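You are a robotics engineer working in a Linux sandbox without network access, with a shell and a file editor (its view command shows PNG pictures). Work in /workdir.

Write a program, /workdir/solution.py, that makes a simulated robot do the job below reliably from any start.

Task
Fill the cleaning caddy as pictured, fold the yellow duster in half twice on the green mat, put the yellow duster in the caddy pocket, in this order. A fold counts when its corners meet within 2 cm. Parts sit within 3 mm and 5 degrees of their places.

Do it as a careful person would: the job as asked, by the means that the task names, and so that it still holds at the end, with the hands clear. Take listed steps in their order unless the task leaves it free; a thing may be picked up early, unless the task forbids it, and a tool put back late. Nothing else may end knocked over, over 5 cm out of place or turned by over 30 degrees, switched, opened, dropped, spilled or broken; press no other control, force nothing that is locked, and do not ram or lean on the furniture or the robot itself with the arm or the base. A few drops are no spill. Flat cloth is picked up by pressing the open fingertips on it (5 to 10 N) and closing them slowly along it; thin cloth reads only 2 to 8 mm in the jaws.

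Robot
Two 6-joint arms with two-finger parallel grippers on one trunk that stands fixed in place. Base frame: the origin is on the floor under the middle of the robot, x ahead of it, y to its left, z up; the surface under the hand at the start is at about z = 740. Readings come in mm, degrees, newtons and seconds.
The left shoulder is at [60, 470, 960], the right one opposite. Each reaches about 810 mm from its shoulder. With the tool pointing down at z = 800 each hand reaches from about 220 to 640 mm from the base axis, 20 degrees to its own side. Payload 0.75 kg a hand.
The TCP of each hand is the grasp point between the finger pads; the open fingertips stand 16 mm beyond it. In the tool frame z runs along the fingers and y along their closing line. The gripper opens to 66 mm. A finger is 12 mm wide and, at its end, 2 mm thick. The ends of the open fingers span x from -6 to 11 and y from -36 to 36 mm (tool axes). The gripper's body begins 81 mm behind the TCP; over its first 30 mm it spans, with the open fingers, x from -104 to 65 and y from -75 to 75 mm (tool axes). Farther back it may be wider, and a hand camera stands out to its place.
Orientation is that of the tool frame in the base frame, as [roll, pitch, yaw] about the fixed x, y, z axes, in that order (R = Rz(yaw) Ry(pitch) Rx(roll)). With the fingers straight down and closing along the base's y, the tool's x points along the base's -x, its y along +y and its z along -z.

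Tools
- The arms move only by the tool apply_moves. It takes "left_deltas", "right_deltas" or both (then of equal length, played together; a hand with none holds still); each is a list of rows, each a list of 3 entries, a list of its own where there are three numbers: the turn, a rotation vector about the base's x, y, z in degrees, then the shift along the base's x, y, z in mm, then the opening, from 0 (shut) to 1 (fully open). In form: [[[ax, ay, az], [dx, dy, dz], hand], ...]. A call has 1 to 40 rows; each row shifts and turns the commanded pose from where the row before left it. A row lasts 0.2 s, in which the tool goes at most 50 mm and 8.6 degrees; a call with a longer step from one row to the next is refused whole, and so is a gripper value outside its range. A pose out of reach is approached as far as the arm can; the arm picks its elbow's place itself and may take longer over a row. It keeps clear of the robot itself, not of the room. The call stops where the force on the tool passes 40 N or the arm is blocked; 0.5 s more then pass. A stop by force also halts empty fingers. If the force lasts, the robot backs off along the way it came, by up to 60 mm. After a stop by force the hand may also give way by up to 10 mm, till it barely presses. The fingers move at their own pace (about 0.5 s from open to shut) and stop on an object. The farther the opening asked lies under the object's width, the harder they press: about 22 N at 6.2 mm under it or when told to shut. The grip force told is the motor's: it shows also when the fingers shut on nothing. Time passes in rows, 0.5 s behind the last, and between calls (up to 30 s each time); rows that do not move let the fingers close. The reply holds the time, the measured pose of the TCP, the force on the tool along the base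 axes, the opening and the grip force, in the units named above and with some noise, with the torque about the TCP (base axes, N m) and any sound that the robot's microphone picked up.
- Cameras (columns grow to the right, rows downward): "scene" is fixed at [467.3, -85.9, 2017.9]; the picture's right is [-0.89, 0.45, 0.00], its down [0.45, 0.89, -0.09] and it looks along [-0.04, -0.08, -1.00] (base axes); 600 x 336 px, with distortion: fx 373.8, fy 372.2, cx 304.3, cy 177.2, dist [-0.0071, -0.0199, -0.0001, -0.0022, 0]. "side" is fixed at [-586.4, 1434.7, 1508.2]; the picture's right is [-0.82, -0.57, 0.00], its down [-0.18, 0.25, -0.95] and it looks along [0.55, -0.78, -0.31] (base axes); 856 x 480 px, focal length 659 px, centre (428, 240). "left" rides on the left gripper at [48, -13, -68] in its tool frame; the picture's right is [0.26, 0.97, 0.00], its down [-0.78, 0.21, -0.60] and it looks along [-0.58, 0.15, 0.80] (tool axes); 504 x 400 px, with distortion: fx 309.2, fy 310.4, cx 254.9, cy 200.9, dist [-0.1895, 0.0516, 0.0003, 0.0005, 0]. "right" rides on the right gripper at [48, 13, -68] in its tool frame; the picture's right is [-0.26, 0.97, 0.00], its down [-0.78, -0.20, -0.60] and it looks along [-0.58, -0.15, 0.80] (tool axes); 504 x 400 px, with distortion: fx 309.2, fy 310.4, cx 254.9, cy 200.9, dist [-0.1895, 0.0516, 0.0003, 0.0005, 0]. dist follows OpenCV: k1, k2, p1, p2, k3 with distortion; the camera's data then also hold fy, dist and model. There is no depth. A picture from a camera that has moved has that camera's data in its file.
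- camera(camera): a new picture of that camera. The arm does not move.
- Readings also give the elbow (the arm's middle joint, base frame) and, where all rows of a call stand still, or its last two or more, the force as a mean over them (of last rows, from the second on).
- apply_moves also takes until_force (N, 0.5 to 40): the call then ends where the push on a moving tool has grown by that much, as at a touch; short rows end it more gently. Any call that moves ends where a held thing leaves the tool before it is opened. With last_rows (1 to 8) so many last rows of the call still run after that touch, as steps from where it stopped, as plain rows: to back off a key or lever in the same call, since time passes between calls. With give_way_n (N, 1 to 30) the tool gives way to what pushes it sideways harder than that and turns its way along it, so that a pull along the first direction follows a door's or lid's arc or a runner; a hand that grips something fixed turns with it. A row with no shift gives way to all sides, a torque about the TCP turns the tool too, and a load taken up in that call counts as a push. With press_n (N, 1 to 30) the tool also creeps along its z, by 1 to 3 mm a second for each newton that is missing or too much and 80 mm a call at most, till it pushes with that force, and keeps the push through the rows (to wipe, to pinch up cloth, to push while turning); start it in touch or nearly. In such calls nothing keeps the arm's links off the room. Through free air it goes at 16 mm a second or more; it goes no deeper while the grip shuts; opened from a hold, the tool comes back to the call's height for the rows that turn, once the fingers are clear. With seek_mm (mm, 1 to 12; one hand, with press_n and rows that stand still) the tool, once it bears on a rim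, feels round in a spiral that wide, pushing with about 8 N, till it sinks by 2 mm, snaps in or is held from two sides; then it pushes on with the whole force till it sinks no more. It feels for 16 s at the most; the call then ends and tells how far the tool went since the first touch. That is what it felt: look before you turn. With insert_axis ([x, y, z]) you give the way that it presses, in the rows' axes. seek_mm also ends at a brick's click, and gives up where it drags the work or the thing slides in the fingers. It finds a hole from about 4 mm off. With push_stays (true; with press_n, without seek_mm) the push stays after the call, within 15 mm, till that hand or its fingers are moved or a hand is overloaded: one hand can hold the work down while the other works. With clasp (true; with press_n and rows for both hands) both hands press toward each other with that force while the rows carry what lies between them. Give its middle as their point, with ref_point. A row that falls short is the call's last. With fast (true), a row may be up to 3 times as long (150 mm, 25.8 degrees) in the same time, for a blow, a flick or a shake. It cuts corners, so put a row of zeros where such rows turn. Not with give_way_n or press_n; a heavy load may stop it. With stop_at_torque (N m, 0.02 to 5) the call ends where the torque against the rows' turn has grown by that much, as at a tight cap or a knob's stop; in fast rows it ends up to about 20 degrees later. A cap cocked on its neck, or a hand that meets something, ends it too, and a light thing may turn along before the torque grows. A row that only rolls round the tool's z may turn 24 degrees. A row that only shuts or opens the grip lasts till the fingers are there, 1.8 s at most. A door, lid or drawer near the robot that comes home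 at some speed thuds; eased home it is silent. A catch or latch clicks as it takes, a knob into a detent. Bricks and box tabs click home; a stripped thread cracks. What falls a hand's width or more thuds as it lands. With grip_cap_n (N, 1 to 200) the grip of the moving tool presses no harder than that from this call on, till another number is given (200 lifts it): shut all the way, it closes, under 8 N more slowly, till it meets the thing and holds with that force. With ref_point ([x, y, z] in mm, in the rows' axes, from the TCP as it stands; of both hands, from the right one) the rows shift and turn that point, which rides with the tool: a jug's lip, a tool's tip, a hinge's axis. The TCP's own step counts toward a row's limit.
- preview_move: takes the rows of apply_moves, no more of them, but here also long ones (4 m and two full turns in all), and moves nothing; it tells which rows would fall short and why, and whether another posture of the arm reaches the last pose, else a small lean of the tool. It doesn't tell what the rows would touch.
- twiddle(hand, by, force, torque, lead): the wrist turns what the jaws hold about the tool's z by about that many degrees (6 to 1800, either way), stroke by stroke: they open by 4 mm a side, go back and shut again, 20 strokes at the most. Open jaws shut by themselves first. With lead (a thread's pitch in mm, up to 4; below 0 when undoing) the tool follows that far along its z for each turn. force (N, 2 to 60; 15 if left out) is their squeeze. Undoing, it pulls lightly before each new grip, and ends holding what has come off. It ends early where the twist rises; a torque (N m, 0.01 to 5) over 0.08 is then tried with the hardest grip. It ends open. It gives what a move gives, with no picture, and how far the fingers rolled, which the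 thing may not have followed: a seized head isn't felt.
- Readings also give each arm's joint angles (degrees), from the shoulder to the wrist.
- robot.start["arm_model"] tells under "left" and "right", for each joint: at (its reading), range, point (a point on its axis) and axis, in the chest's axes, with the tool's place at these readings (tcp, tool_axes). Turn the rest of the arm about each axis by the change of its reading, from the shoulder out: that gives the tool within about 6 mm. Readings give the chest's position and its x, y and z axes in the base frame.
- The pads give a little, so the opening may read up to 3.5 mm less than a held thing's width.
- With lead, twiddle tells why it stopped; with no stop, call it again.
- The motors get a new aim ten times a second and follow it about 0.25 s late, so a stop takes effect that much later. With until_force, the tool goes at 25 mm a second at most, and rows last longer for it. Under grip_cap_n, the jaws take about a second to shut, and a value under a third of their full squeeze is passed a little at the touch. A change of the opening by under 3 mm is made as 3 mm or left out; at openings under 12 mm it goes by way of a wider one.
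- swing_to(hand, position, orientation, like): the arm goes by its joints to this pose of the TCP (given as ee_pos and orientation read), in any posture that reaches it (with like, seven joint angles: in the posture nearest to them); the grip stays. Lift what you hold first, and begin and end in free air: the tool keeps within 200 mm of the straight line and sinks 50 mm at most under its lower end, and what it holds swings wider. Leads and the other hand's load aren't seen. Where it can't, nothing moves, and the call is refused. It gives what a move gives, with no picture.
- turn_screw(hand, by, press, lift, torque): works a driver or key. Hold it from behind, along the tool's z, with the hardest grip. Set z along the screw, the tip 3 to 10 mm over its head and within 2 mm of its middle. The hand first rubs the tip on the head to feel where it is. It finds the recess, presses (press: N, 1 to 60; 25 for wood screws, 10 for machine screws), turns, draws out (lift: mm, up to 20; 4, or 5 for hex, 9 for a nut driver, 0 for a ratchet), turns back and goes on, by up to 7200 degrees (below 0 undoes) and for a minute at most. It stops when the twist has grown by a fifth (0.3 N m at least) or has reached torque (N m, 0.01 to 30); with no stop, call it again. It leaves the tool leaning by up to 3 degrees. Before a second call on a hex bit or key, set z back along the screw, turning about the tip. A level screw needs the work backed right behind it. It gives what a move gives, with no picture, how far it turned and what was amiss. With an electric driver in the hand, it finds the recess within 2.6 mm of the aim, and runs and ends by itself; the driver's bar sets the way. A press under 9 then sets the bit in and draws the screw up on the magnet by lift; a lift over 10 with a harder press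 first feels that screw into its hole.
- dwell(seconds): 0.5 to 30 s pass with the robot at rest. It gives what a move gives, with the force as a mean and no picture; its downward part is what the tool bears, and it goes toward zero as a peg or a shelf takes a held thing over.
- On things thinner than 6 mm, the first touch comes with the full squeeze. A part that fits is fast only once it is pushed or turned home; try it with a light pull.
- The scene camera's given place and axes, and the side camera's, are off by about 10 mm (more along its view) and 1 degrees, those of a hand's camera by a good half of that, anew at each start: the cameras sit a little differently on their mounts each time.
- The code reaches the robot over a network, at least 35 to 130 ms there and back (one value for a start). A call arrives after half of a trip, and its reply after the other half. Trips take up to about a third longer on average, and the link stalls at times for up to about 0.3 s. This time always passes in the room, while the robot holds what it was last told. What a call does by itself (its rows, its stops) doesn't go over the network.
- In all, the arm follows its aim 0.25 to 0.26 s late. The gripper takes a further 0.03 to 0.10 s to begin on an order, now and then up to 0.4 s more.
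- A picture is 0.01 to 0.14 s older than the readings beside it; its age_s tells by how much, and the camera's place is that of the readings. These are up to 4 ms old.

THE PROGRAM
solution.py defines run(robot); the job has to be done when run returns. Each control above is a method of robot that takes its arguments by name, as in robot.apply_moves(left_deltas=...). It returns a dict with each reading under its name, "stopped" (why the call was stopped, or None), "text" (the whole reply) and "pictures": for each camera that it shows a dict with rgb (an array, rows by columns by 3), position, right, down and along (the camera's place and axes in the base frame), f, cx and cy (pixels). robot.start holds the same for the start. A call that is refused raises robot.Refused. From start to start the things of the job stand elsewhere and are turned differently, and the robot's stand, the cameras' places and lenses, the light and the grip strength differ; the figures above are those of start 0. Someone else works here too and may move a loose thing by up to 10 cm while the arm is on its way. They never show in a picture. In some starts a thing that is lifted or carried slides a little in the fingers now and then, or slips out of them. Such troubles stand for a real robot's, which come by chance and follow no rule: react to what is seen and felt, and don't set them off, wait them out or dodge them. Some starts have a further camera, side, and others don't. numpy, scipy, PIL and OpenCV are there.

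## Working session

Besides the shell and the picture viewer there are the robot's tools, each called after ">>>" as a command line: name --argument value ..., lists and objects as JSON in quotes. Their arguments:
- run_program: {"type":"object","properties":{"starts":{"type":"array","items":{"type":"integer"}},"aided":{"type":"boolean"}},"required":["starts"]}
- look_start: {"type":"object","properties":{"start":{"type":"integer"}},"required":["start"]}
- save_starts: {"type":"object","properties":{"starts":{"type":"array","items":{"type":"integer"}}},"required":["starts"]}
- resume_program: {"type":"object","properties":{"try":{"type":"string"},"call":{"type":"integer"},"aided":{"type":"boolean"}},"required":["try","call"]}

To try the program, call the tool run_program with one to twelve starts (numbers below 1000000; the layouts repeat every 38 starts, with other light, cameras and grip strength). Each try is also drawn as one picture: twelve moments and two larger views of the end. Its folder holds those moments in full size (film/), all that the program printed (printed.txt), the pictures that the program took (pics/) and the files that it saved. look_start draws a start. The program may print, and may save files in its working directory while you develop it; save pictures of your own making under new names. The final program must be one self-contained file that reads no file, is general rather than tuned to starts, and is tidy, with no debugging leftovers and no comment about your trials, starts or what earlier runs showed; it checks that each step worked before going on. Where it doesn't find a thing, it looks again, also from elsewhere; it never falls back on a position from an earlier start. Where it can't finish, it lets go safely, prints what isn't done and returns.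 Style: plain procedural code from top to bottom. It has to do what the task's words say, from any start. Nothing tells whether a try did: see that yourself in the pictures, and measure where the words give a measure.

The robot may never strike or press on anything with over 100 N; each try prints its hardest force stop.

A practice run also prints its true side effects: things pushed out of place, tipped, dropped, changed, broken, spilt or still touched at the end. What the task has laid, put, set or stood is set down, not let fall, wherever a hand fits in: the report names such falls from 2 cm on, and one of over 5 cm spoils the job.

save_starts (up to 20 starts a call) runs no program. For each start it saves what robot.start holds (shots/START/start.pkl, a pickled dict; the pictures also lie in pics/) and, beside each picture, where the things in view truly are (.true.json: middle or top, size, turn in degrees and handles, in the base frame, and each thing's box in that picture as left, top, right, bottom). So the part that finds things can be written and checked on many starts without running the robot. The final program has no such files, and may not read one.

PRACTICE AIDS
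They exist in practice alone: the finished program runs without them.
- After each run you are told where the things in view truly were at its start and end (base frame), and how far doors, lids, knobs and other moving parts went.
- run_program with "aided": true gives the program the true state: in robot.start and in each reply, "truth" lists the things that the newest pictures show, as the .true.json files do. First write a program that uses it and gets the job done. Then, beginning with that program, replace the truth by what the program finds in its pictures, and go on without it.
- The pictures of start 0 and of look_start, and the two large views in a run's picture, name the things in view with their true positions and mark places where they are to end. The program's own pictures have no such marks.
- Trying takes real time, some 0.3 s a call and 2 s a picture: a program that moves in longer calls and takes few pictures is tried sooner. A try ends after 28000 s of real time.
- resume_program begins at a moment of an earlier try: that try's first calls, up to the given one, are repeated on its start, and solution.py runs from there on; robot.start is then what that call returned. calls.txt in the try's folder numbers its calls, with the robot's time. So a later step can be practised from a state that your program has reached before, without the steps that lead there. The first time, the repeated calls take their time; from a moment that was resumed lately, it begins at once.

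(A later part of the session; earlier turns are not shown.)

View /workdir/v/a.png

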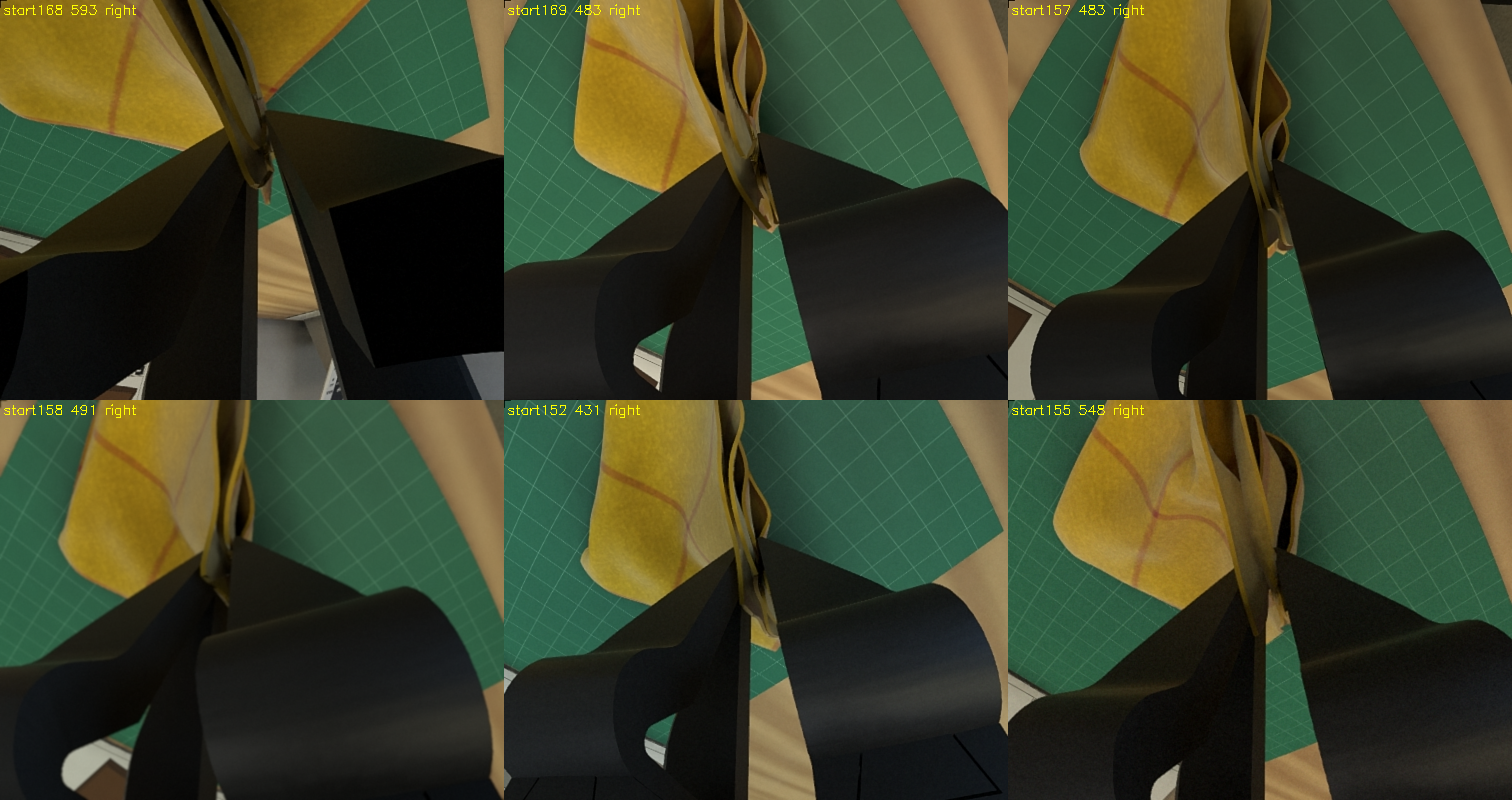

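```bash
cd /workdir && cat src/p9_cloth.py && wc -l src/*.py && python3 -c "import mujoco; print(mujoco.__version__)"
```

```text
# ---------------------------------------------------------------- handling the duster

JOINT_GIVE = np.array([.45, .28, .2, .2, .1, .2])  # degrees for each N m
PRESS, PINCH_GAP, SLACK = 6.5, 41., 4.
DUSTER_HALF = 141.
# The folded duster: how far from its open corner it is held, the opening for that, and how far it then hangs down.
CORNER_BITE, CORNER_GAP, HANGING = 41., 51., 154.


def cloth_in_view(bot):
    """A level grid of points over the table, and at which of them the scene camera sees the duster's yellow."""
    grid, view = ground((150, -750), (900, 400), 1., MAT_TOP + 3), look(bot, 'scene')
    rgb = sample(view['rgb'], project(view, grid))
    red, blue = ratios(rgb)
    yellow = (red > .97) & (blue < .47) & (rgb[..., 0] > 60)
    yellow &= rgb[..., 0] - rgb[..., 2] > .42 * np.percentile(np.r_[rgb[yellow, 0], 0], 70)
    mask = cv2.morphologyEx(np.uint8(yellow), cv2.MORPH_OPEN, np.ones((3, 3)))
    return grid, cv2.morphologyEx(mask, cv2.MORPH_CLOSE, np.ones((15, 15)))


def corners_of(outline):
    """The near left, near right, far right and far left corners of an outline."""
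    angle = wrap(cv2.minAreaRect(np.float32(outline[:, :2]))[2], 90)
    reaches = [outline @ rot_z(angle + diagonal)[:, 0] for diagonal in (135, 225, 315, 45)]
    return np.array([outline[reach > reach.max() - 1.5].mean(0) for reach in reaches])


def see_duster(bot):
    """Note the duster's outline, corners and size, and the directions away from the robot and to the left along its edges."""
    park(bot, HANDS, obstacles(bot))
    grid, mask = cloth_in_view(bot)
    contour = max(cv2.findContours(mask, cv2.RETR_EXTERNAL, cv2.CHAIN_APPROX_NONE)[0], key=cv2.contourArea, default=[])
    if len(contour) < 200:
        raise Trouble('the duster cannot be found')
    outline = grid[contour[:, 0, 1], contour[:, 0, 0]]
    corners = corners_of(outline)
    left = unit(corners[0] - corners[1] + corners[3] - corners[2])
    bot['duster'] = {'mask': mask, 'outline': outline, 'corners': corners, 'left': left, 'away': np.cross(left, UP),
                     'sides': norm(corners - np.roll(corners, 1, 0)), 'area': cv2.contourArea(contour)}
    say('seen', bot['duster']['sides'].round().astype(int), '%.3f' % (bot['duster']['area'] / 282 ** 2))  # DEV
    return bot['duster']


def fingertip(R):
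    """The middle between the fingertips' lowest points, in the tool frame."""
    return np.multiply.outer(2.5 + 6 * np.clip(-4 * R[..., 2, 0], -1, 1), [1, 0, 0]) + [0, 0, 16]


def pose_at(station):
    """The tool's pose at a station: the fingertips' point, the heading along which they close, the lean that way, tilt and roll."""
    towards, lean, tilt, roll = station.T[3:]
    R = rot_z(towards) @ rot_y(lean) @ tool_frame(-90, tilt, roll)
    return station[..., :3] - np.einsum('...ij,...j', R, fingertip(R)), R


def courses(hand, ways):
    """Costs and stations, cheapest first, of taking a hand through these (point, heading, lean, leeway) with one tilt and roll."""
    holds = np.array([(tilt, roll) for roll in (0, 180) for tilt in range(-54, 55, 3)])
    total, stations, rolls = np.abs(holds[:, 0]) / 10, [], []
    for point, towards, lean, leeway in ways:
        changes = np.arange(-leeway, leeway + 1, 5)
        options = np.array([[(*point, towards, lean + change, *hold) for change in changes] for hold in holds])
        q = inverse(hand, *pose_at(options.reshape(-1, 7))).reshape(len(holds), -1, 6)
        room = np.minimum(q - JOINT_LOW, JOINT_HIGH - q).min(-1)
        costs = np.abs(changes) / 15 + 20 / np.maximum(room, 1) + (q[..., 5] / 120) ** 2 + (q[..., 3] / 70) ** 2
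        costs[room < 3] = np.inf
        best = np.arange(len(holds)), costs.argmin(1)
        total += costs[best] / len(ways)
        stations.append(options[best])
        rolls.append(q[best][:, 5])
    total[np.abs(np.diff(rolls, axis=0)).max(0) > 150] = np.inf
    return [(total[i], np.array(stations)[:, i]) for i in np.argsort(total) if total[i] < np.inf]


def room_between(left, right):
    """How far apart the two hands stay at their stations."""
    left, right = ([p + np.concatenate([finger_points(40), BODY[hand]]) @ R.T for p, R in zip(*pose_at(stations))]
                   for hand, stations in zip(HANDS, (left, right)))
    return min(cKDTree(a).query(b)[0].min() for a, b in zip(left, right))


def plan_stations(bot, ways, gap):
    """The cost of taking one or both hands along their ways, clear of things and of each other, and the stations for it."""
    solids, options = obstacles(bot), {hand: courses(hand, ways[hand]) for hand in ways}

    @cache
    def tightness(hand, i):
        poses = enumerate(zip(*pose_at(options[hand][i][1])))
        free = min(clearance(hand, p + 12 * UP, R, 15 if k else gap, solids) for k, (p, R) in poses)
        return 10 / free if free > 3 else np.inf

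    best = (np.inf, None)
    for choice in sorted(product(*(range(len(found)) for found in options.values())),
                         key=lambda choice: sum(options[hand][i][0] for hand, i in zip(ways, choice))):
        total = sum(options[hand][i][0] for hand, i in zip(ways, choice))
        if total >= best[0]:
            break
        plan = {hand: options[hand][i][1] for hand, i in zip(ways, choice)}
        total += sum(tightness(hand, i) for hand, i in zip(ways, choice))
        if len(plan) == 2 and total < best[0]:
            room = room_between(plan['left'], plan['right'])
            total += max(0, 60 - room) / 15 if room > 20 else np.inf
        if total < best[0]:
            best = (total, plan)
    return best


def lead(bot, plan, part=slice(None), pace=8.):
    """Lead one or both hands, in step, along a rounded line through a part of their stations; after a stop, go on once."""
    stations = np.stack([plan[hand][part] for hand in plan], 1)
    for _ in range(3):
        cuts = np.stack([.75 * stations[:-1] + .25 * stations[1:], .25 * stations[:-1] + .75 * stations[1:]], 1)
        stations = np.concatenate([stations[:1], *cuts, stations[-1:]])
    lengths = np.r_[0, np.cumsum(norm(np.diff(stations[..., :4], axis=0)).max(1))]
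    along = np.r_[steps(int(lengths[-1] / pace) + 1), 1, 1] * lengths[-1]
    paths = {hand: inverse(hand, *pose_at(np.array([np.interp(along, lengths, column) for column in stations[:, i].T]).T))
             for i, hand in enumerate(plan)}
    try:
        follow(bot, paths)
    except Trouble as trouble:
        say('lead stopped', trouble)  # DEV
        if min(bot[hand]['gap'] for hand in plan) < 1:
            raise
        reached = np.argmin(sum(norm(paths[hand] - joints(bot, hand)) for hand in plan))
        follow(bot, {hand: paths[hand][reached:] for hand in plan})


def pressing_aim(bot, hand, p, R, force):
    """The command with which a hand at this pose bears straight down with a force."""
    q = reading_for(hand, p, R, bot[hand]['errors'])
    heights = [compose(forward(hand, q + step), (fingertip(R), R))[0][2] for step in np.vstack([np.eye(6), np.zeros(6)]) / 100]
    torques = force * np.degrees(heights[6] - np.array(heights[:6])) / 10
    leads = friction_leads(q)
    return q + np.where(np.arange(6) == 1, leads[1], leads.mean(0)) + JOINT_GIVE * torques


def pinch(bot, plan, gap, drift=np.zeros(7)):
    """Press the open fingertips on the cloth at their first stations and close them, while these change by a drift."""
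    tools = {hand: pose_at(plan[hand][0]) for hand in plan}
    for hand, (p, R) in tools.items():
        travel(bot, hand, raised(hand, p, R, p[2] + 40), obstacles(bot), gap=gap)
    follow(bot, {hand: line(hand, pose(bot, hand), (p + 5 * UP, R), 8) for hand, (p, R) in tools.items()})
    for hand, (p, R) in tools.items():
        settle(bot, hand, p + 5 * UP, R, 1.5)
    stray = np.sum(cloth_in_view(bot)[1] > cv2.dilate(bot['duster']['mask'], np.ones((13, 13))))
    say('stray', stray)  # DEV
    if stray > 500:
        raise Trouble('the duster is not where it was')
    openings = np.r_[[gap] * 6, np.linspace(gap, 14, 8)[1:], [0] * 4]
    forces = PRESS * np.r_[0, .3, .6, [1] * 12, .4, 0]
    for _ in range(4):
        aims = {hand: [pressing_aim(bot, hand, *pose_at(plan[hand][0] + drift * (1 - opening / gap)), force)
                       for opening, force in zip(openings, forces)] for hand in plan}
        try:
            play(bot, aims, {hand: openings / FULL_OPENING for hand in plan})
            break
        except Trouble as trouble:
            say('pinch stopped', trouble)  # DEV
            if 'left the tool' not in str(trouble):
                raise
        openings = np.minimum(openings, min(bot[hand]['gap'] for hand in plan))
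    say('gaps', *[bot[h]['gap'] for h in plan])  # DEV
    for hand in plan:
        plan[hand][0] += drift


def check_pinch(bot, hand, layers):
    """A pleat of each layer adds to the opening."""
    if not .2 + 1.1 * layers < bot[hand]['gap'] < 12:
        raise Trouble(f'the {hand} hand has not got hold of the duster')


def draping(end, towards):
    """The ways of a hand that trails hanging cloth along a heading and lays it down, till it is over a point."""
    return [(end - rot_z(towards)[:, 0] * back + up * UP, towards, 15 + 10 * share, 30)
            for back, up, share in ((196, 142, 0), (176, 120, 0), (112, 104, 0), (52, 60, .6), (12, 14, 1), (0, 11, 1))]


def release(bot, hands, away):
    follow(bot, {hand: [joints(bot, hand)] * 2 for hand in hands}, {hand: [.25, .4] for hand in hands})
    poses = {hand: pose(bot, hand) for hand in hands}
    follow(bot, {hand: line(hand, (p, R), raised(hand, p + 15 * away, R, p[2] + 70), 8) for hand, (p, R) in poses.items()})


def edge_point(outline, near, inward, inset):
    """The point so far inside an outline, on the line through a point near its edge."""
    beside = outline[np.abs((outline - near) @ np.cross(UP, inward)) < 6]
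    return near + inward * (np.min((beside - near) @ inward) + inset)


def halve(bot, points, layers, across, crease, towards):
    """Pinch the duster at two points, lift it till it hangs doubled, and lay it down with its crease at about a place."""
    middle = (points['left'] + points['right']) / 2
    reins = {hand: at_height(p - middle, 0) - SLACK / 2 * unit(p - middle) for hand, p in points.items()}
    for shift, swing in ((0, 0), (-20, 0), (20, 15), (-20, -15)):
        ways = {hand: [(p, across, 0, 0), (middle + reins[hand] + 125 * UP, across, 0, 30)] + draping(
            crease + [shift, 0, 0] + rot_z(towards + swing - across) @ reins[hand], towards + swing)
            for hand, p in points.items()}
        cost, plan = plan_stations(bot, ways, PINCH_GAP)
        if plan:
            break
    else:
        raise DeadEnd('the duster lies out of the reach of both hands')
    say('plan %.1f' % cost, *[plan[h][-1, 4:] for h in HANDS])  # DEV
    pinch(bot, plan, PINCH_GAP)
    for hand in HANDS:
        check_pinch(bot, hand, layers[hand])
    lead(bot, plan, slice(3), 9)
    lead(bot, plan, slice(2, None), 7)
    release(bot, HANDS, rot_z(towards)[:, 0])


def fold_once(bot, duster):
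    """Fold the duster so that its far half, whose edge bulges, lies underneath and shows as a lip."""
    middle, (x, y, _) = at_height(duster['corners'].mean(0), CLOTH_TOP), bot['mat']
    points = {hand: middle - SENSE[hand] * duster['left'] * (DUSTER_HALF - 9) for hand in HANDS}
    crease = np.array([max(430, x - 40), max(-125, np.clip(-80, y - 45, y + 29)), MAT_TOP])
    halve(bot, points, {'left': 1, 'right': 1}, heading(duster['away']), crease, -5)
    say('R1', fold_report(bot))  # DEV


def fold_again(bot, duster):
    """Fold the doubled duster: one hand pinches both layers at the lip, the other one the top layer near the crease."""
    lip, (x, y, _) = edge_point(duster['outline'], duster['corners'][:2].mean(0), duster['away'], 5), bot['mat']
    points = {'left': at_height(lip, MAT_TOP + 2),
              'right': at_height(edge_point(duster['outline'], lip, -duster['away'], 30), MAT_TOP + 4)}
    crease = np.array([max(410, x - 25), np.clip(-100, y - 65, y + 110), MAT_TOP])
    halve(bot, points, {'left': 2, 'right': 1}, heading(duster['left']), crease, 20)


def over_parts(bot, point):
    """A point, raised till the folded duster that hangs from it is clear of the parts."""
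    tops = [p + R[:, 2] * height_of(PARTS[name]) for name, (p, R) in bot['parts'].items()]
    return at_height(point, max([point[2]] + [top[2] + HANGING + 25 - norm((top - point)[:2]) for top in tops]))


def plan_pocketing(bot, held, outward, lean):
    """Stations for pinching the folded duster's open corner, carrying it hanging and laying it along the pocket's diagonal."""
    pocket, across, best = bot['caddy'][0] + bot['caddy'][1] @ POCKET, heading(outward), (np.inf, None)
    lifted = held - outward * 90 + (HANGING + 20) * UP
    lifting = [(held + outward * CORNER_GAP / 2, across, lean, 0), (held - outward * 25 + 70 * UP, across, 0, 30),
               (lifted, across, 0, 30)]
    for askew in (0, -12, 12):
        for diagonal in (45, 135, 225, 315):
            towards = heading(bot['caddy'][1][:, 0]) + diagonal + askew
            swing, along = wrap(towards - across), rot_z(towards)[:, 0]
            laying = [(pocket + along * ahead + up * UP, across + swing, slant, 35) for ahead, up, slant in
                      ((-102, 209, 0), (-100, 174, 0), (-93, 142, 10), (-40, 120, 15), (23, 65, 20), (36, 49, 25), (46, 42, 25))]
            carrying = [(over_parts(bot, lifted + (laying[0][0] - lifted) * share), across + swing * share, 0, 35)
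                        for share in (.2, .4, .6, .8)]
            cost, plan = plan_stations(bot, {'right': lifting + carrying + laying}, CORNER_GAP)
            best = min(best, (cost + abs(swing) / 90, plan), key=lambda option: option[0])
        if best[1]:
            return best[1]
    raise DeadEnd('the pocket is out of reach')


def drop_corner(bot, outward):
    """Open the right hand so that its outer finger leaves the pleated corner room to unfold."""
    p, R = pose(bot, 'right')
    follow(bot, {'right': [inverse('right', p + outward * aside, R) for aside in (15, 25, 25)]}, {'right': [1]})
    move(bot, 'right', *raised('right', p + outward * 25, R, p[2] + 70), 8)


def put_in_pocket(bot, duster):
    """Carry the folded duster by all four corners, so that they stay together."""
    outward = unit(duster['left'] - duster['away'])
    reach = duster['outline'] @ outward
    apex = duster['outline'][reach > reach.max() - 12].mean(0) - 4 * np.cross(UP, outward)
    held = at_height(apex + outward * (reach.max() - apex @ outward - CORNER_BITE), MAT_TOP + 3)
    plan = plan_pocketing(bot, held, outward, min(5 + 3 * bot['misses'], 14))
    say('plan3', plan['right'][-1, 3:].round())  # DEV
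    pinch(bot, plan, CORNER_GAP, np.r_[-outward * CORNER_GAP / 2, 0, 7, 0, 0])
    check_pinch(bot, 'right', 2)
    lead(bot, plan, slice(2))
    view = look(bot, 'right')
    under = at_height(held, MAT_TOP) + ground((-25, -12), (1, 13), 4., 0) @ rot_z(heading(outward)).T
    left_behind = is_duster(sample(view['rgb'], project(view, under))).mean()
    say('under %.2f' % left_behind, (true_corners(bot)[:, 2] - 742).round() if TRUTH else '')  # DEV
    if left_behind > .5:
        bot['misses'] += 1
        lead(bot, {'right': plan['right'][1::-1] + np.r_[6 * UP, 0, 0, 0, 0]})
        drop_corner(bot, outward)
        raise Trouble("the duster's lowest layer was not caught")
    lead(bot, plan, slice(1, 8), 10)
    lead(bot, plan, slice(7, None), 7)
    drop_corner(bot, unit(at_height(plan['right'][-1] - plan['right'][-2], 0)))
    say('R3', corner_report(bot))  # DEV


def overhang(bot, points):
    """How far the outermost of these points lies beyond the pocket's walls; below 0 if all are inside."""
    p, R = bot['caddy']
    return np.abs((points - p) @ R - POCKET)[..., :2].max() - POCKET_HALF


def free_hands(bot):
    """After a mishap: let go of the duster, and lift the hands."""
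    low = [hand for hand in HANDS if norm(pose(bot, hand)[0] - parking_pose(hand)[0]) > 50]
    if low:
        release(bot, low, np.zeros(3))


def advance_duster(bot):
    """Fold the duster or put it away, going by how large it looks; tells if it lies folded in the pocket."""
    duster = see_duster(bot)
    layers = 4 * DUSTER_HALF ** 2 / duster['area']
    say('R', corner_report(bot), 'overhang %.0f' % overhang(bot, duster['outline']))  # DEV
    if overhang(bot, duster['outline'].mean(0)) < 0:
        if layers < 2.7 or overhang(bot, duster['outline']) > 10:
            raise DeadEnd('the duster does not lie neatly in the pocket')
        return True
    TAG[0] = 'yellow duster %d' % (1 if layers < 1.4 else 2 if layers < 2.7 else 3)  # DEV
    (fold_once if layers < 1.4 else fold_again if layers < 2.7 else put_in_pocket)(bot, duster)
    return False


# ---------------------------------------------------------------- the job

def rest(bot):
    """Leave both hands empty and parked."""
    empty_hands(bot)
    park(bot, HANDS, obstacles(bot) + unexplored(bot))
    return True


def run(robot):
    bot = wake(robot)
    BOT.append(bot)  # DEV
    if not persist(lambda: get_bearings(bot), lambda: None, 3):
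        print('Not done: the caddy is not filled, and the duster is neither folded nor put away.')
        return
    fill_caddy(bot)
    missing = [name for name in PARTS if name not in bot['filled']]
    if missing:
        print(f'Not done: the caddy lacks the {", the ".join(missing)}; the duster is neither folded nor put away.')
    elif persist(lambda: advance_duster(bot), lambda: free_hands(bot), 10):
        print('Done: the caddy is filled, and the duster lies folded in its pocket.')
    else:
        print('Not done: the duster does not lie folded in the pocket.')
    persist(lambda: rest(bot), lambda: None, 3)
   373 src/p1_base.py
   131 src/p2_calib.py
   138 src/p3_room.py
   269 src/p4_parts.py
    81 src/p5_caddy.py
   123 src/p6_plan.py
   212 src/p7_find.py
   372 src/p8_handle.py
   343 src/p9_cloth.py
   158 src/x_log.py
  2200 total
3.10.0
```

```bash
cd /workdir && cat src/p1_base.py && cat src/x_log.py && cat build.sh && cat t_l.sh && cat t_set.py
```

```text
"""Fill the cleaning caddy, fold the duster twice and lay it in the caddy's pocket.

Lengths are in mm and angles in degrees. A pose is a position and a rotation matrix in the base frame.
"""
from functools import cache
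from itertools import product

import cv2
import numpy as np
from scipy.spatial import cKDTree
from scipy.spatial.transform import Rotation

# ---------------------------------------------------------------- the robot

HANDS = ('left', 'right')
SHOULDER = {'left': np.array([60., 470., 960.]), 'right': np.array([60., -470., 960.])}
SENSE = {'left': -1, 'right': 1}
UPPER_ARM, FOREARM, WRIST_TO_TCP = np.array([59.55, 0., 300.]), 300., 199.7
JOINT_LOW = np.array([-150., -45., 22., -100., 6., -168.])
JOINT_HIGH = np.array([150., 71.5, 165., 100., 120., 168.])
CAMERA_AT = {'left': np.array([47.3, -12.6, -67.]), 'right': np.array([47.5, 12.6, -68.6])}
CAMERA_TURN = {'left': [-31.155, -23.985, 72.43], 'right': [-25.677, -33.36, 100.8]}
FULL_OPENING = 66.
# The likely size of an arm's errors: its joints (6), its camera's place and turn (3 + 3), its foot's place and lean (3 + 2).
ERROR_SPREAD = np.array([1., .4, .4, 2.5, 1.5, 2.5, 4, 4, 4, .35, .35, .1, 3.5, 3.5, 1.2, .3, .3])
UP = np.array([0., 0., 1.])
TABLE = 740.


class Trouble(Exception):
    """A step did not work."""


class DeadEnd(Trouble):
    """A step did not work, and wouldn't if it were repeated."""


def persist(step, recover, tries):
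    """Repeat a step till it tells that its work is done, recovering after each mishap; tells whether it got done."""
    mishap = False
    for _ in range(tries):
        try:
            if mishap:
                recover()
            mishap = False
            if step():
                return True
        except Trouble as trouble:
            print(f'Mishap: {trouble}')
            say('TROUBLE', trouble)  # DEV
            mishap = True
            if isinstance(trouble, DeadEnd):
                break
    return False


# ---------------------------------------------------------------- geometry

def rot_z(angle):
    c, s = np.cos(np.radians(angle)), np.sin(np.radians(angle))
    return np.array([[c, s, 0 * c], [-s, c, 0 * c], [0 * c, 0 * c, 0 * c + 1]]).T


def rot_y(angle):
    c, s = np.cos(np.radians(angle)), np.sin(np.radians(angle))
    return np.array([[c, 0 * c, -s], [0 * c, 0 * c + 1, 0 * c], [s, 0 * c, c]]).T


def turn(vector):
    return Rotation.from_rotvec(vector, degrees=True).as_matrix()


def turn_of(R):
    return Rotation.from_matrix(R).as_rotvec(degrees=True)


def norm(v):
    return np.sqrt(np.einsum('...i,...i', v, v))


def unit(v):
    return v / np.maximum(norm(v), 1e-9)[..., None]


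def heading(v):
    return np.degrees(np.arctan2(v[1], v[0]))


def wrap(angle, period=360.):
    return (angle + period / 2) % period - period / 2


def at_height(p, z):
    return np.array([p[0], p[1], z])


def compose(outer, inner):
    return outer[0] + outer[1] @ inner[0], outer[1] @ inner[1]


def invert(frame):
    return -frame[0] @ frame[1], frame[1].T


def refine(misfit, x, prior, spread, tolerance, noise):
    """One Gauss-Newton step on x; misfits well beyond the tolerance count for little."""
    now = misfit(x)
    slopes = np.array([(misfit(x + step) - now) * 1e3 for step in np.diag(spread) / 1e3]).reshape(len(x), -1)
    weighted = slopes / (1 + (now / tolerance) ** 2) / noise ** 2
    return x - spread * np.linalg.solve(weighted @ slopes.T + np.eye(len(x)), weighted @ now + (x - prior) / spread)


def tool_frame(towards, tilt=0., roll=0.):
    """Fingers down, leaning by tilt to point towards a heading; with no roll they close across that heading."""
    return rot_z(towards) @ rot_y(180 - tilt) @ rot_z(roll)


def forward(hand, q):
    """The tool's pose at these joint angles."""
    s = SENSE[hand]
    R = rot_z(s * q[0]) @ rot_y(q[1])
    p = SHOULDER[hand] + R @ UPPER_ARM
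    R = R @ rot_y(q[2])
    p = p + R[:, 2] * FOREARM
    R = R @ rot_z(s * q[3]) @ rot_y(q[4]) @ rot_z(s * q[5])
    return p + R[:, 2] * WRIST_TO_TCP, R


def inverse(hand, p, R):
    """The joint angles, elbow up, for a pose or a list of poses; the arm is stretched towards a pose out of reach."""
    s = SENSE[hand]
    x, y, z = (p - R[..., 2] * WRIST_TO_TCP - SHOULDER[hand]).T
    upper, crank = norm(UPPER_ARM), np.arctan2(UPPER_ARM[0], UPPER_ARM[2])
    bend = np.arccos(np.clip((x * x + y * y + z * z - upper ** 2 - FOREARM ** 2) / (2 * upper * FOREARM), -1, 1))
    lean = np.arctan2(np.hypot(x, y), z) - np.arctan2(FOREARM * np.sin(bend), upper + FOREARM * np.cos(bend))
    M = (np.swapaxes(R, -1, -2) @ rot_z(heading((x, y))) @ rot_y(np.degrees(lean + bend))).T
    return np.degrees([s * np.arctan2(y, x), lean - crank, bend + crank, s * np.arctan2(M[1, 2], M[0, 2]),
                       np.arccos(np.clip(M[2, 2], -1, 1)), s * np.arctan2(M[2, 1], -M[2, 0])]).T


def joint_room(hand, p, R):
    """By how many degrees the joints stay inside their comfortable range at this pose; below 0 if they don't."""
    q = inverse(hand, p, R)
    return np.minimum(q - JOINT_LOW, JOINT_HIGH - q).min(-1)


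# ---------------------------------------------------------------- moving

def note_readings(bot, reply):
    for hand in HANDS:
        R = Rotation.from_euler('xyz', reply[hand + '_orientation'], degrees=True).as_matrix()
        bot[hand].update(read=inverse(hand, np.array(reply[hand + '_ee_pos']), R), gap=reply[hand + '_opening'],
                         squeeze=reply[hand + '_grip_force'], force=np.array(reply[hand + '_wrist_force']))
    bot['stopped'] = reply['stopped']


def wake(robot):
    """The program's picture of the robot: for each arm its readings, its last command and its calibration."""
    bot = {'robot': robot, 'gains': {}, 'misses': 0}
    for hand in HANDS:
        bot[hand] = {'errors': 0 * ERROR_SPREAD, 'grip': 1., 'holds': None, 'load': (), 'width': 0.}
    note_readings(bot, robot.start)
    for hand in HANDS:
        anchor(bot, hand)
    return bot


def friction_leads(q):
    """How far each joint's command leads its reading while it turns backward and forward; the shoulder's load adds to it."""
    upper, fore, tool = np.sin(np.radians([q[1] + 11, q[1] + q[2], q[1] + q[2] + q[4]]))
    return np.array([[-.14, -.35 - 1.35 * upper - .7 * fore - .15 * tool, -.8, -.1, -.2, -.15],
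                     [.14, -.05 - .35 * upper - .1 * tool, -.1, .1, .22, .15]])


def anchor(bot, hand):
    """Rows only shift the command, so set it outright, to where the hand is now."""
    arm = bot[hand]
    arm['aim'] = arm['read'] + friction_leads(arm['read']).mean(0)
    p, R = forward(hand, arm['aim'])
    angles = Rotation.from_matrix(R).as_euler('xyz', degrees=True)
    try:
        note_readings(bot, bot['robot'].swing_to(hand=hand, position=p.tolist(), orientation=angles.tolist(),
                                                 like=np.insert(arm['read'], 2, 0).tolist()))
    except bot['robot'].Refused:
        arm['aim'] = arm['read']


def true_pose(hand, read, errors):
    p, R = forward(hand, read + errors[:6])
    lean = turn([*errors[15:], 0])
    return SHOULDER[hand] + errors[12:15] + lean @ (p - SHOULDER[hand]), lean @ R


def reading_for(hand, p, R, errors):
    lean = turn([*errors[15:], 0])
    return inverse(hand, SHOULDER[hand] + (p - SHOULDER[hand] - errors[12:15]) @ lean, lean.T @ R) - errors[:6]


def pose(bot, hand):
    return true_pose(hand, bot[hand]['read'], bot[hand]['errors'])


def joints(bot, hand):
    """The joint angles that would put a faultless arm's tool where this one's is."""
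    return inverse(hand, *pose(bot, hand))


def steps(count):
    """Fractions of a way that start and end gently."""
    t = np.arange(1, count + 1) / count
    return t - .6 * np.sin(2 * np.pi * t) / (2 * np.pi)


def line(hand, start, end, pace=25.):
    """Joint angles, one set a row, along the straight way between two poses."""
    (p, R), (p_end, R_end) = start, end
    spin = turn_of(R_end @ R.T)
    count = int(max(1, np.ceil(max(norm(p_end - p) / pace, norm(spin) / 5))))
    return [inverse(hand, p + (p_end - p) * t, turn(spin * t) @ R) for t in steps(count)]


def arc(hand, q, q_end, pace=28.):
    """Joint angles, one set a row, turning all joints evenly."""
    poses = [forward(hand, q + (q_end - q) * t) for t in np.linspace(0, 1, 7)]
    length = sum(norm(b[0] - a[0]) for a, b in zip(poses, poses[1:]))
    angle = sum(norm(turn_of(b[1] @ a[1].T)) for a, b in zip(poses, poses[1:]))
    return [q + (q_end - q) * t for t in steps(int(max(1, np.ceil(max(length / pace, angle / 12)))))]


def aims_for(hand, arm, path):
    """The commands that make the soft, sticking joints follow a path."""
    at, aim, aims = arm['read'].copy(), arm['aim'].copy(), []
    for q in path:
        wanted = reading_for(hand, *forward(hand, q), arm['errors'])
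        moves, leads = np.abs(wanted - at) > .04, friction_leads(wanted)
        aim[moves] = (wanted + np.where(wanted > at, leads[1], leads[0]))[moves]
        at[moves] = wanted[moves]
        aims.append(aim.copy())
    return aims


def row_between(hand, q, q_next, grip):
    (p, R), (p_next, R_next) = forward(hand, q), forward(hand, q_next)
    return [turn_of(R_next @ R.T).tolist(), (p_next - p).tolist(), float(grip)]


def astray(arm):
    """Whether an arm's joints are farther from their command than friction and a touch explain."""
    lead, leads = arm['aim'] - arm['read'], friction_leads(arm['read'])
    return np.max(np.maximum(lead - leads[1], leads[0] - lead) / [1, 1, 1, 2, 2, 2]) > 3


def play(bot, aims, grips=None):
    """Send lists of commanded joint angles, and of openings, to one or both arms."""
    count = max(len(a) for a in aims.values())
    rows, last = {hand: [] for hand in aims}, {hand: bot[hand]['aim'] for hand in aims}
    for i in range(count):
        goal = {hand: aims[hand][min(i, len(aims[hand]) - 1)] for hand in aims}
        whole = [row_between(hand, last[hand], goal[hand], 0) for hand in aims]
        parts = int(max(1, np.ceil(max(max(norm(spin) / 8, norm(shift) / 46) for spin, shift, _ in whole))))
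        for hand in aims:
            if grips and hand in grips:
                bot[hand]['grip'] = grips[hand][min(i, len(grips[hand]) - 1)]
            between = np.linspace(last[hand], goal[hand], parts + 1)
            rows[hand] += [row_between(hand, a, b, bot[hand]['grip']) for a, b in zip(between, between[1:])]
        last = goal
    for hand in aims:
        bot[hand]['aim'] = last[hand]
    for first in range(0, len(rows[hand]), 40):
        deltas = {hand + '_deltas': rows[hand][first:first + 40] for hand in aims}
        note_readings(bot, bot['robot'].apply_moves(**deltas))
        if bot['stopped']:
            break
    lost = [hand for hand in aims if bot['stopped'] or astray(bot[hand])]
    short = any(norm(forward(hand, last[hand])[0] - forward(hand, bot[hand]['read'])[0]) > 25 for hand in lost)
    reason = bot['stopped'] or short and 'an arm fell short of its goal'
    for hand in lost:
        say('   anchor', hand, bot[hand]['aim'] - bot[hand]['read'])  # DEV
        anchor(bot, hand)
    if reason:
        raise Trouble(reason)


def follow(bot, paths, grips=None):
    """Lead one or both arms along paths of joint angles."""
    play(bot, {hand: aims_for(hand, bot[hand], paths[hand]) for hand in paths}, grips)


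def move(bot, hand, p, R, pace=25.):
    follow(bot, {hand: line(hand, pose(bot, hand), (p, R), pace)})


def settle(bot, hand, p, R, within, tries=3):
    """Nudge the joints until the tool is truly at this pose."""
    arm = bot[hand]
    for _ in range(tries):
        if norm(pose(bot, hand)[0] - p) < within:
            return
        off = reading_for(hand, p, R, arm['errors']) - arm['read']
        lead, leads = arm['aim'] - arm['read'], friction_leads(arm['read'])
        lead = np.where(off > 0, np.maximum(lead, leads[1] - .1), np.minimum(lead, leads[0] + .1))
        play(bot, {hand: [np.where(np.abs(off) > [.05, .05, .08, .12, .12, .3], arm['read'] + off + lead, arm['aim'])]})


def set_grip(bot, hand, gap, rows=1):
    grips = np.linspace(bot[hand]['grip'], np.clip(gap / FULL_OPENING, 0, 1), rows + 1)[1:]
    play(bot, {hand: [bot[hand]['aim']] * rows}, {hand: grips})


# ---------------------------------------------------------------- seeing

def camera_pose(hand, read, errors):
    p, R = true_pose(hand, read, errors)
    return p + R @ (CAMERA_AT[hand] + errors[6:9]), R @ turn(errors[9:12]) @ turn(CAMERA_TURN[hand])


def place_camera(view, errors):
    p, R = true_pose(view['camera'], view['read'], errors)
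    view['p'], view['R'] = camera_pose(view['camera'], view['read'], errors)
    view['mount'] = ((view['p'] - p) @ R, R.T @ view['R'])


def view_of(bot, camera, picture):
    axes = np.array([picture['right'], picture['down'], picture['along']], float).T
    rgb = cv2.GaussianBlur(picture['rgb'].astype(np.float32), (0, 0), .7) * bot['gains'].get(camera, 1)
    view = {'camera': camera, 'rgb': rgb,
            'p': np.array(picture['position'], float), 'R': Rotation.from_matrix(axes).as_matrix(),
            'f': np.array([picture['f'], picture.get('fy', picture['f'])]),
            'c': np.array([picture['cx'], picture['cy']]), 'dist': np.array(picture.get('dist', np.zeros(5)), float)}
    if camera in HANDS:
        R = view['R'] @ turn(CAMERA_TURN[camera]).T
        view['read'] = inverse(camera, view['p'] - R @ CAMERA_AT[camera], R)
        view['gap'] = bot[camera]['gap']
        place_camera(view, bot[camera]['errors'])
    elif camera in bot:
        view['p'], view['R'] = bot[camera]
    return view


def look(bot, camera):
    return view_of(bot, camera, bot['robot'].camera(camera=camera)['pictures'][camera])


def project(view, points):
    """Pixels of points in the base frame; points far outside the view land far outside the picture."""
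    local = (points - view['p']) @ view['R']
    x, y = (local[..., i] / np.maximum(local[..., 2], 1e-3) for i in (0, 1))
    r2 = np.minimum(x * x + y * y, 2.5)
    k1, k2, p1, p2, k3 = view['dist']
    gain = 1 + r2 * (k1 + r2 * (k2 + r2 * k3))
    bent = np.stack([x * gain + 2 * p1 * x * y + p2 * (r2 + 2 * x * x),
                     y * gain + 2 * p2 * x * y + p1 * (r2 + 2 * y * y)], -1)
    return np.clip(bent * view['f'] + view['c'], -1e4, 1e4)


def rays(view, pixels):
    """Directions of pixels in the camera's axes."""
    K = np.array([[view['f'][0], 0, view['c'][0]], [0, view['f'][1], view['c'][1]], [0, 0, 1]])
    flat = cv2.undistortPointsIter(np.asarray(pixels, float).reshape(-1, 1, 2), K, view['dist'], None, None,
                                   (cv2.TERM_CRITERIA_COUNT, 20, 0))[:, 0]
    return np.c_[flat, np.ones(len(flat))]


def on_level(p, directions, z):
    return p + directions * ((z - p[2]) / np.minimum(directions[..., 2], -1e-3))[..., None]


def sample(image, pixels, outside=0.):
    """Values of an image at pixels of any shape."""
    flat = pixels.reshape(-1, 2).astype(np.float32)
    padded = np.concatenate([flat, np.zeros((-len(flat) % 1024, 2), np.float32)]).reshape(-1, 1024, 2)
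    values = cv2.remap(image, padded, None, cv2.INTER_LINEAR, borderValue=(outside,) * 4)
    return values.reshape((-1,) + image.shape[2:])[:len(flat)].reshape(pixels.shape[:-1] + image.shape[2:])


# ---- development harness (not part of the final program)
import pickle, traceback, time
LOG = []
TRUTH = {}
LIMIT = [1700]
np.set_printoptions(precision=1, suppress=True, linewidth=200)


class Spy:
    def __init__(self, robot):
        self.robot, self.start, self.Refused, self.clock, self.n = robot, robot.start, robot.Refused, 0, 0
        TRUTH.update({t['name']: t for t in robot.start.get('truth', [])})

    def __getattr__(self, name):
        def call(**kw):
            if self.clock > LIMIT[0]:
                raise SystemError('time cap')
            r = getattr(self.robot, name)(**kw)
            self.n += 1
            for t in r.get('truth', []):
                o = TRUTH.get(t['name'])
                if o and 'centre' in t and t['name'] in (*PARTS, 'cleaning caddy', 'yellow duster') and BOT and t['name'] not in TAG[0]:
                    if norm(np.subtract(t['centre'], o['centre'])) > 4:
                        say('!! MOVED', t['name'], o['centre'], t['centre'], t.get('tilt'), 'during', name, TAG[0])
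            TRUTH.update({t['name']: t for t in r.get('truth', [])})
            self.clock = r.get('clock', self.clock)
            e = dict(call=name, n=self.n, kw=kw, reply={k: v for k, v in r.items() if k != 'text'}, clock=self.clock, tag=TAG[0])
            if BOT:
                e['bot'] = {h: {k: np.copy(v) for k, v in BOT[0][h].items() if k in ('aim', 'errors', 'gap', 'lead')} for h in HANDS}
                e['mat'] = BOT[0].get('mat')
                e['state'] = pickle.dumps({k: v for k, v in BOT[0].items() if k not in ('robot', 'ground')})
            LOG.append(e)
            return r
        return call


TAG, BOT, OFFSET = [''], [], [0]
import os
START = int(os.getcwd().split('start')[-1].split('_')[0]) if 'start' in os.getcwd() else -1


def say(*a):
    with open('say.txt', 'a') as f:
        print('[%d %.0fs]' % (BOT[0]['robot'].n, BOT[0]['robot'].clock), *a, file=f)


real_run = run


def run(robot):
    try:
        if 'experiment' in globals():
            BOT.append(wake(Spy(robot)))
            experiment(BOT[0])
        else:
            real_run(Spy(robot))
    except Exception:
        say(traceback.format_exc())
        print(traceback.format_exc()[-100:])
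    finally:
        pickle.dump({k: v for k, v in BOT[0].items() if k != 'robot'}, open('bot.pkl', 'wb'))
        pickle.dump(LOG, open('log.pkl', 'wb'))


def truth_off(bot, name, p):
    if name not in TRUTH or 'green mat' not in TRUTH:
        return ''
    c = at_height(bot['mat'], 0) + rot_z(bot['mat'][2]) @ (np.array(TRUTH[name]['centre'], float) - at_height(TRUTH['green mat']['top'], 0))
    return 'TRUTH %s tilt %s' % (np.round((p - c)[:2], 1), TRUTH[name].get('tilt'))


def truth_of(name):
    t = TRUTH.get(name)
    return t and (t['centre'], t.get('tilt'), 'caddy', TRUTH['cleaning caddy']['centre'])


def load_state(bot, run, call):
    entry = [e for e in pickle.load(open(f'/workdir/runs/{run}/log.pkl', 'rb')) if e['n'] == call][0]
    old = pickle.load(open(f'/workdir/runs/{run}/bot.pkl', 'rb'))
    bot.update(pickle.loads(entry['state']))
    if 'ground' in old:
        bot['ground'] = old['ground']
    note_readings(bot, bot['robot'].start)
    bot['robot'].n = call


def cal_point(bot, c):
    return at_height(bot['mat'], 0) + rot_z(bot['mat'][2]) @ (np.array(c, float) - at_height(TRUTH['green mat']['top'], 0))


def true_corners(bot):
    return np.array([cal_point(bot, c) for c in TRUTH['yellow duster']['own_corners']])


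def quick_bearings(bot):
    """calibration (cached by start number); parts and caddy from the truth"""
    import glob
    bot.update({'leaflet': behind_mat(np.array([400., 0, 0])), 'parts': {}, 'filled': [], 'last seen': {}})
    park(bot, HANDS, unexplored(bot))
    scene = look(bot, 'scene')
    old = [pickle.load(open(f, 'rb')) for f in sorted(glob.glob(f'/workdir/runs/*_start{START}/bot.pkl')) if f.split('/')[3] >= '015']
    old = [o for o in old if 'ground' in o]
    if old:
        for k in ('mat', 'gains', 'scene', 'leaflet', 'ground'):
            bot[k] = old[0][k]
        for h in HANDS:
            bot[h]['errors'] = old[0][h]['errors']
    else:
        bot['mat'] = find_mat([scene])
        bot['leaflet'], views = behind_mat(bot['mat']), []
        TAG[0] = 'mat'
        for hand in HANDS:
            target = at_height(bot['mat'], MAT_TOP) + [-30, -SENSE[hand] * 50, 0]
            for p, R in most_varied(hand, viewpoints(hand, target, (300, 460), unexplored(bot), .75), 10):
                views.append(look_from(bot, hand, p, R, unexplored(bot)))
            park(bot, [hand], unexplored(bot))
        balance_colours(bot, views + [scene])
        calibrate(bot, views, bot['mat'])
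        align_scene_camera(bot, scene)
        find_ground(bot, scene)
        bot['leaflet'] = fit_leaflet(views + [scene], fit_leaflet([scene], behind_mat(bot['mat'])))
    k = TRUTH['cleaning caddy']
    bot['caddy'] = (cal_point(bot, k['centre']) + [0, 0, 13], rot_z(k['yaw'] + bot['mat'][2]))
    bot['parts'] = {n: (at_height(cal_point(bot, TRUTH[n]['centre']), TRUTH[n]['foot_top_z'][0]), rot_z(TRUTH[n]['yaw'] * ('size' in PARTS[n])))
                    for n in PARTS if n in TRUTH}


def tip_of(bot, hand):
    p, R = pose(bot, hand)
    return p + R @ fingertip(R)


def tell(bot, what):
    C = true_corners(bot)
    f = lambda a: '(' + ' '.join('%.0f' % x for x in a) + ')'
    say(what, *[f(c) for c in C], 'top %.0f open %.2f' % (TRUTH['yellow duster']['top_z'], TRUTH['yellow duster']['lies_open']),
        *[h[0] + f(tip_of(bot, h)) + ' g%.1f F%.0f' % (bot[h]['gap'], bot[h]['force'][2]) for h in HANDS if tip_of(bot, h)[2] < 950])


def corner_report(bot):
    if 'yellow duster' not in TRUTH or 'green mat' not in TRUTH:
        return ''
    T = true_corners(bot)
    out = unit(at_height(T.mean(0) - cal_point(bot, TRUTH['yellow duster']['centre']), 0))
    D = (T[[3, 2, 1]] - T[0]) @ rot_z(heading(out) + 45)
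    worst = max(norm(a - b) for a in T for b in T)
    pairs = 'pairs %.0f %.0f' % (norm(T[0] - T[3]), norm(T[1] - T[2]))
    return pairs if worst > 200 else '%s %s z%.0f max %.0f' % (D[:, 0].round().astype(int), -D[:, 1].round().astype(int), T[:, 2].max(), worst)


def fold_report(bot):
    if not TRUTH:
        return ''
    T = true_corners(bot)
    F = rot_z(heading(T[0] - T[1]) - 90)
    return '%s %s' % (((T[3] - T[0]) @ F)[:2].round().astype(int), ((T[2] - T[1]) @ F)[:2].round().astype(int))
#!/bin/bash
# build.sh eN.py : experiment build;  build.sh : final build
cd /workdir
if [ -n "$1" ]; then cat src/p*.py src/x_log.py "$@" > solution.py; else cat src/p*.py > solution.py; fi
python3 -m py_compile solution.py && wc -l solution.py
#!/bin/bash
# t_l.sh RUN : one line per start
for d in $(ls -d runs/$1_* | sort -t t -k3 -n); do echo "${d#*start}: $(grep -h "cfg\|\] R \[\|\] R[0-9]\|TROUBLE\|stroke\|Error\|gaps" $d/say.txt | cut -d' ' -f3- | uniq | tr -s ' ' | tr '\n' ';')"; done
"""corner offsets after fold 2 (R2) and in the pocket (R3), in the packet frame: u towards the open end of fold 2, v towards the lip"""
from dev import *
import os
def data(run):
    f=f'{run}/corners.pkl'
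    if os.path.exists(f): return pickle.load(open(f,'rb'))
    L=pickle.load(open(f'{run}/log.pkl','rb')); out={}; tag=''
    for e in L:
        D=[t for t in e['reply'].get('truth',[]) if t['name']=='yellow duster']
        if e['call']=='camera' and e['kw']['camera']=='scene' and D and e['tag'].startswith('yellow duster'):
            k=e['tag'][-1]
            if k=='3' or k not in out or k=='2':
                T=np.array(D[0]['own_corners'],float); 
                if k=='2' and '3' in out: continue
                if k=='2' and '2' in out and max(norm(a-b) for a in out['2'][0] for b in out['2'][0])<100: continue
                out[k]=(T,np.array(D[0]['centre'],float),e['n'])
    pickle.dump(out,open(f,'wb')); return out
def local(T,c):
    o=unit(at_height(T.mean(0)-c,0)); F=rot_z(heading(o)+45); D=(T-T.mean(0))@F*[1,-1,1]
    return D[[0,3,2,1]]
def worst(T): return max(norm(a-b) for a in T for b in T)
if __name__=='__main__':
  for r in sys.argv[1:]:
    A={'2':[],'3':[]}
    for run in sorted(glob.glob(f'runs/{r}_*')):
        if not os.path.exists(run+'/log.pkl'): continue
        d=data(run)
        for k in A:
            if k in d and worst(d[k][0])<45: A[k].append(local(*d[k][:2]))
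    for k in A:
        if A[k]:
            a=np.array(A[k]); w=np.sort([worst(x) for x in a]).round().astype(int)
            print(r,'R'+k,'u',a[...,0].mean(0).round(),a[...,0].std(0).round(),'v',a[...,1].mean(0).round(),a[...,1].std(0).round(),'z',a[...,2].mean(0).round(),w)
```

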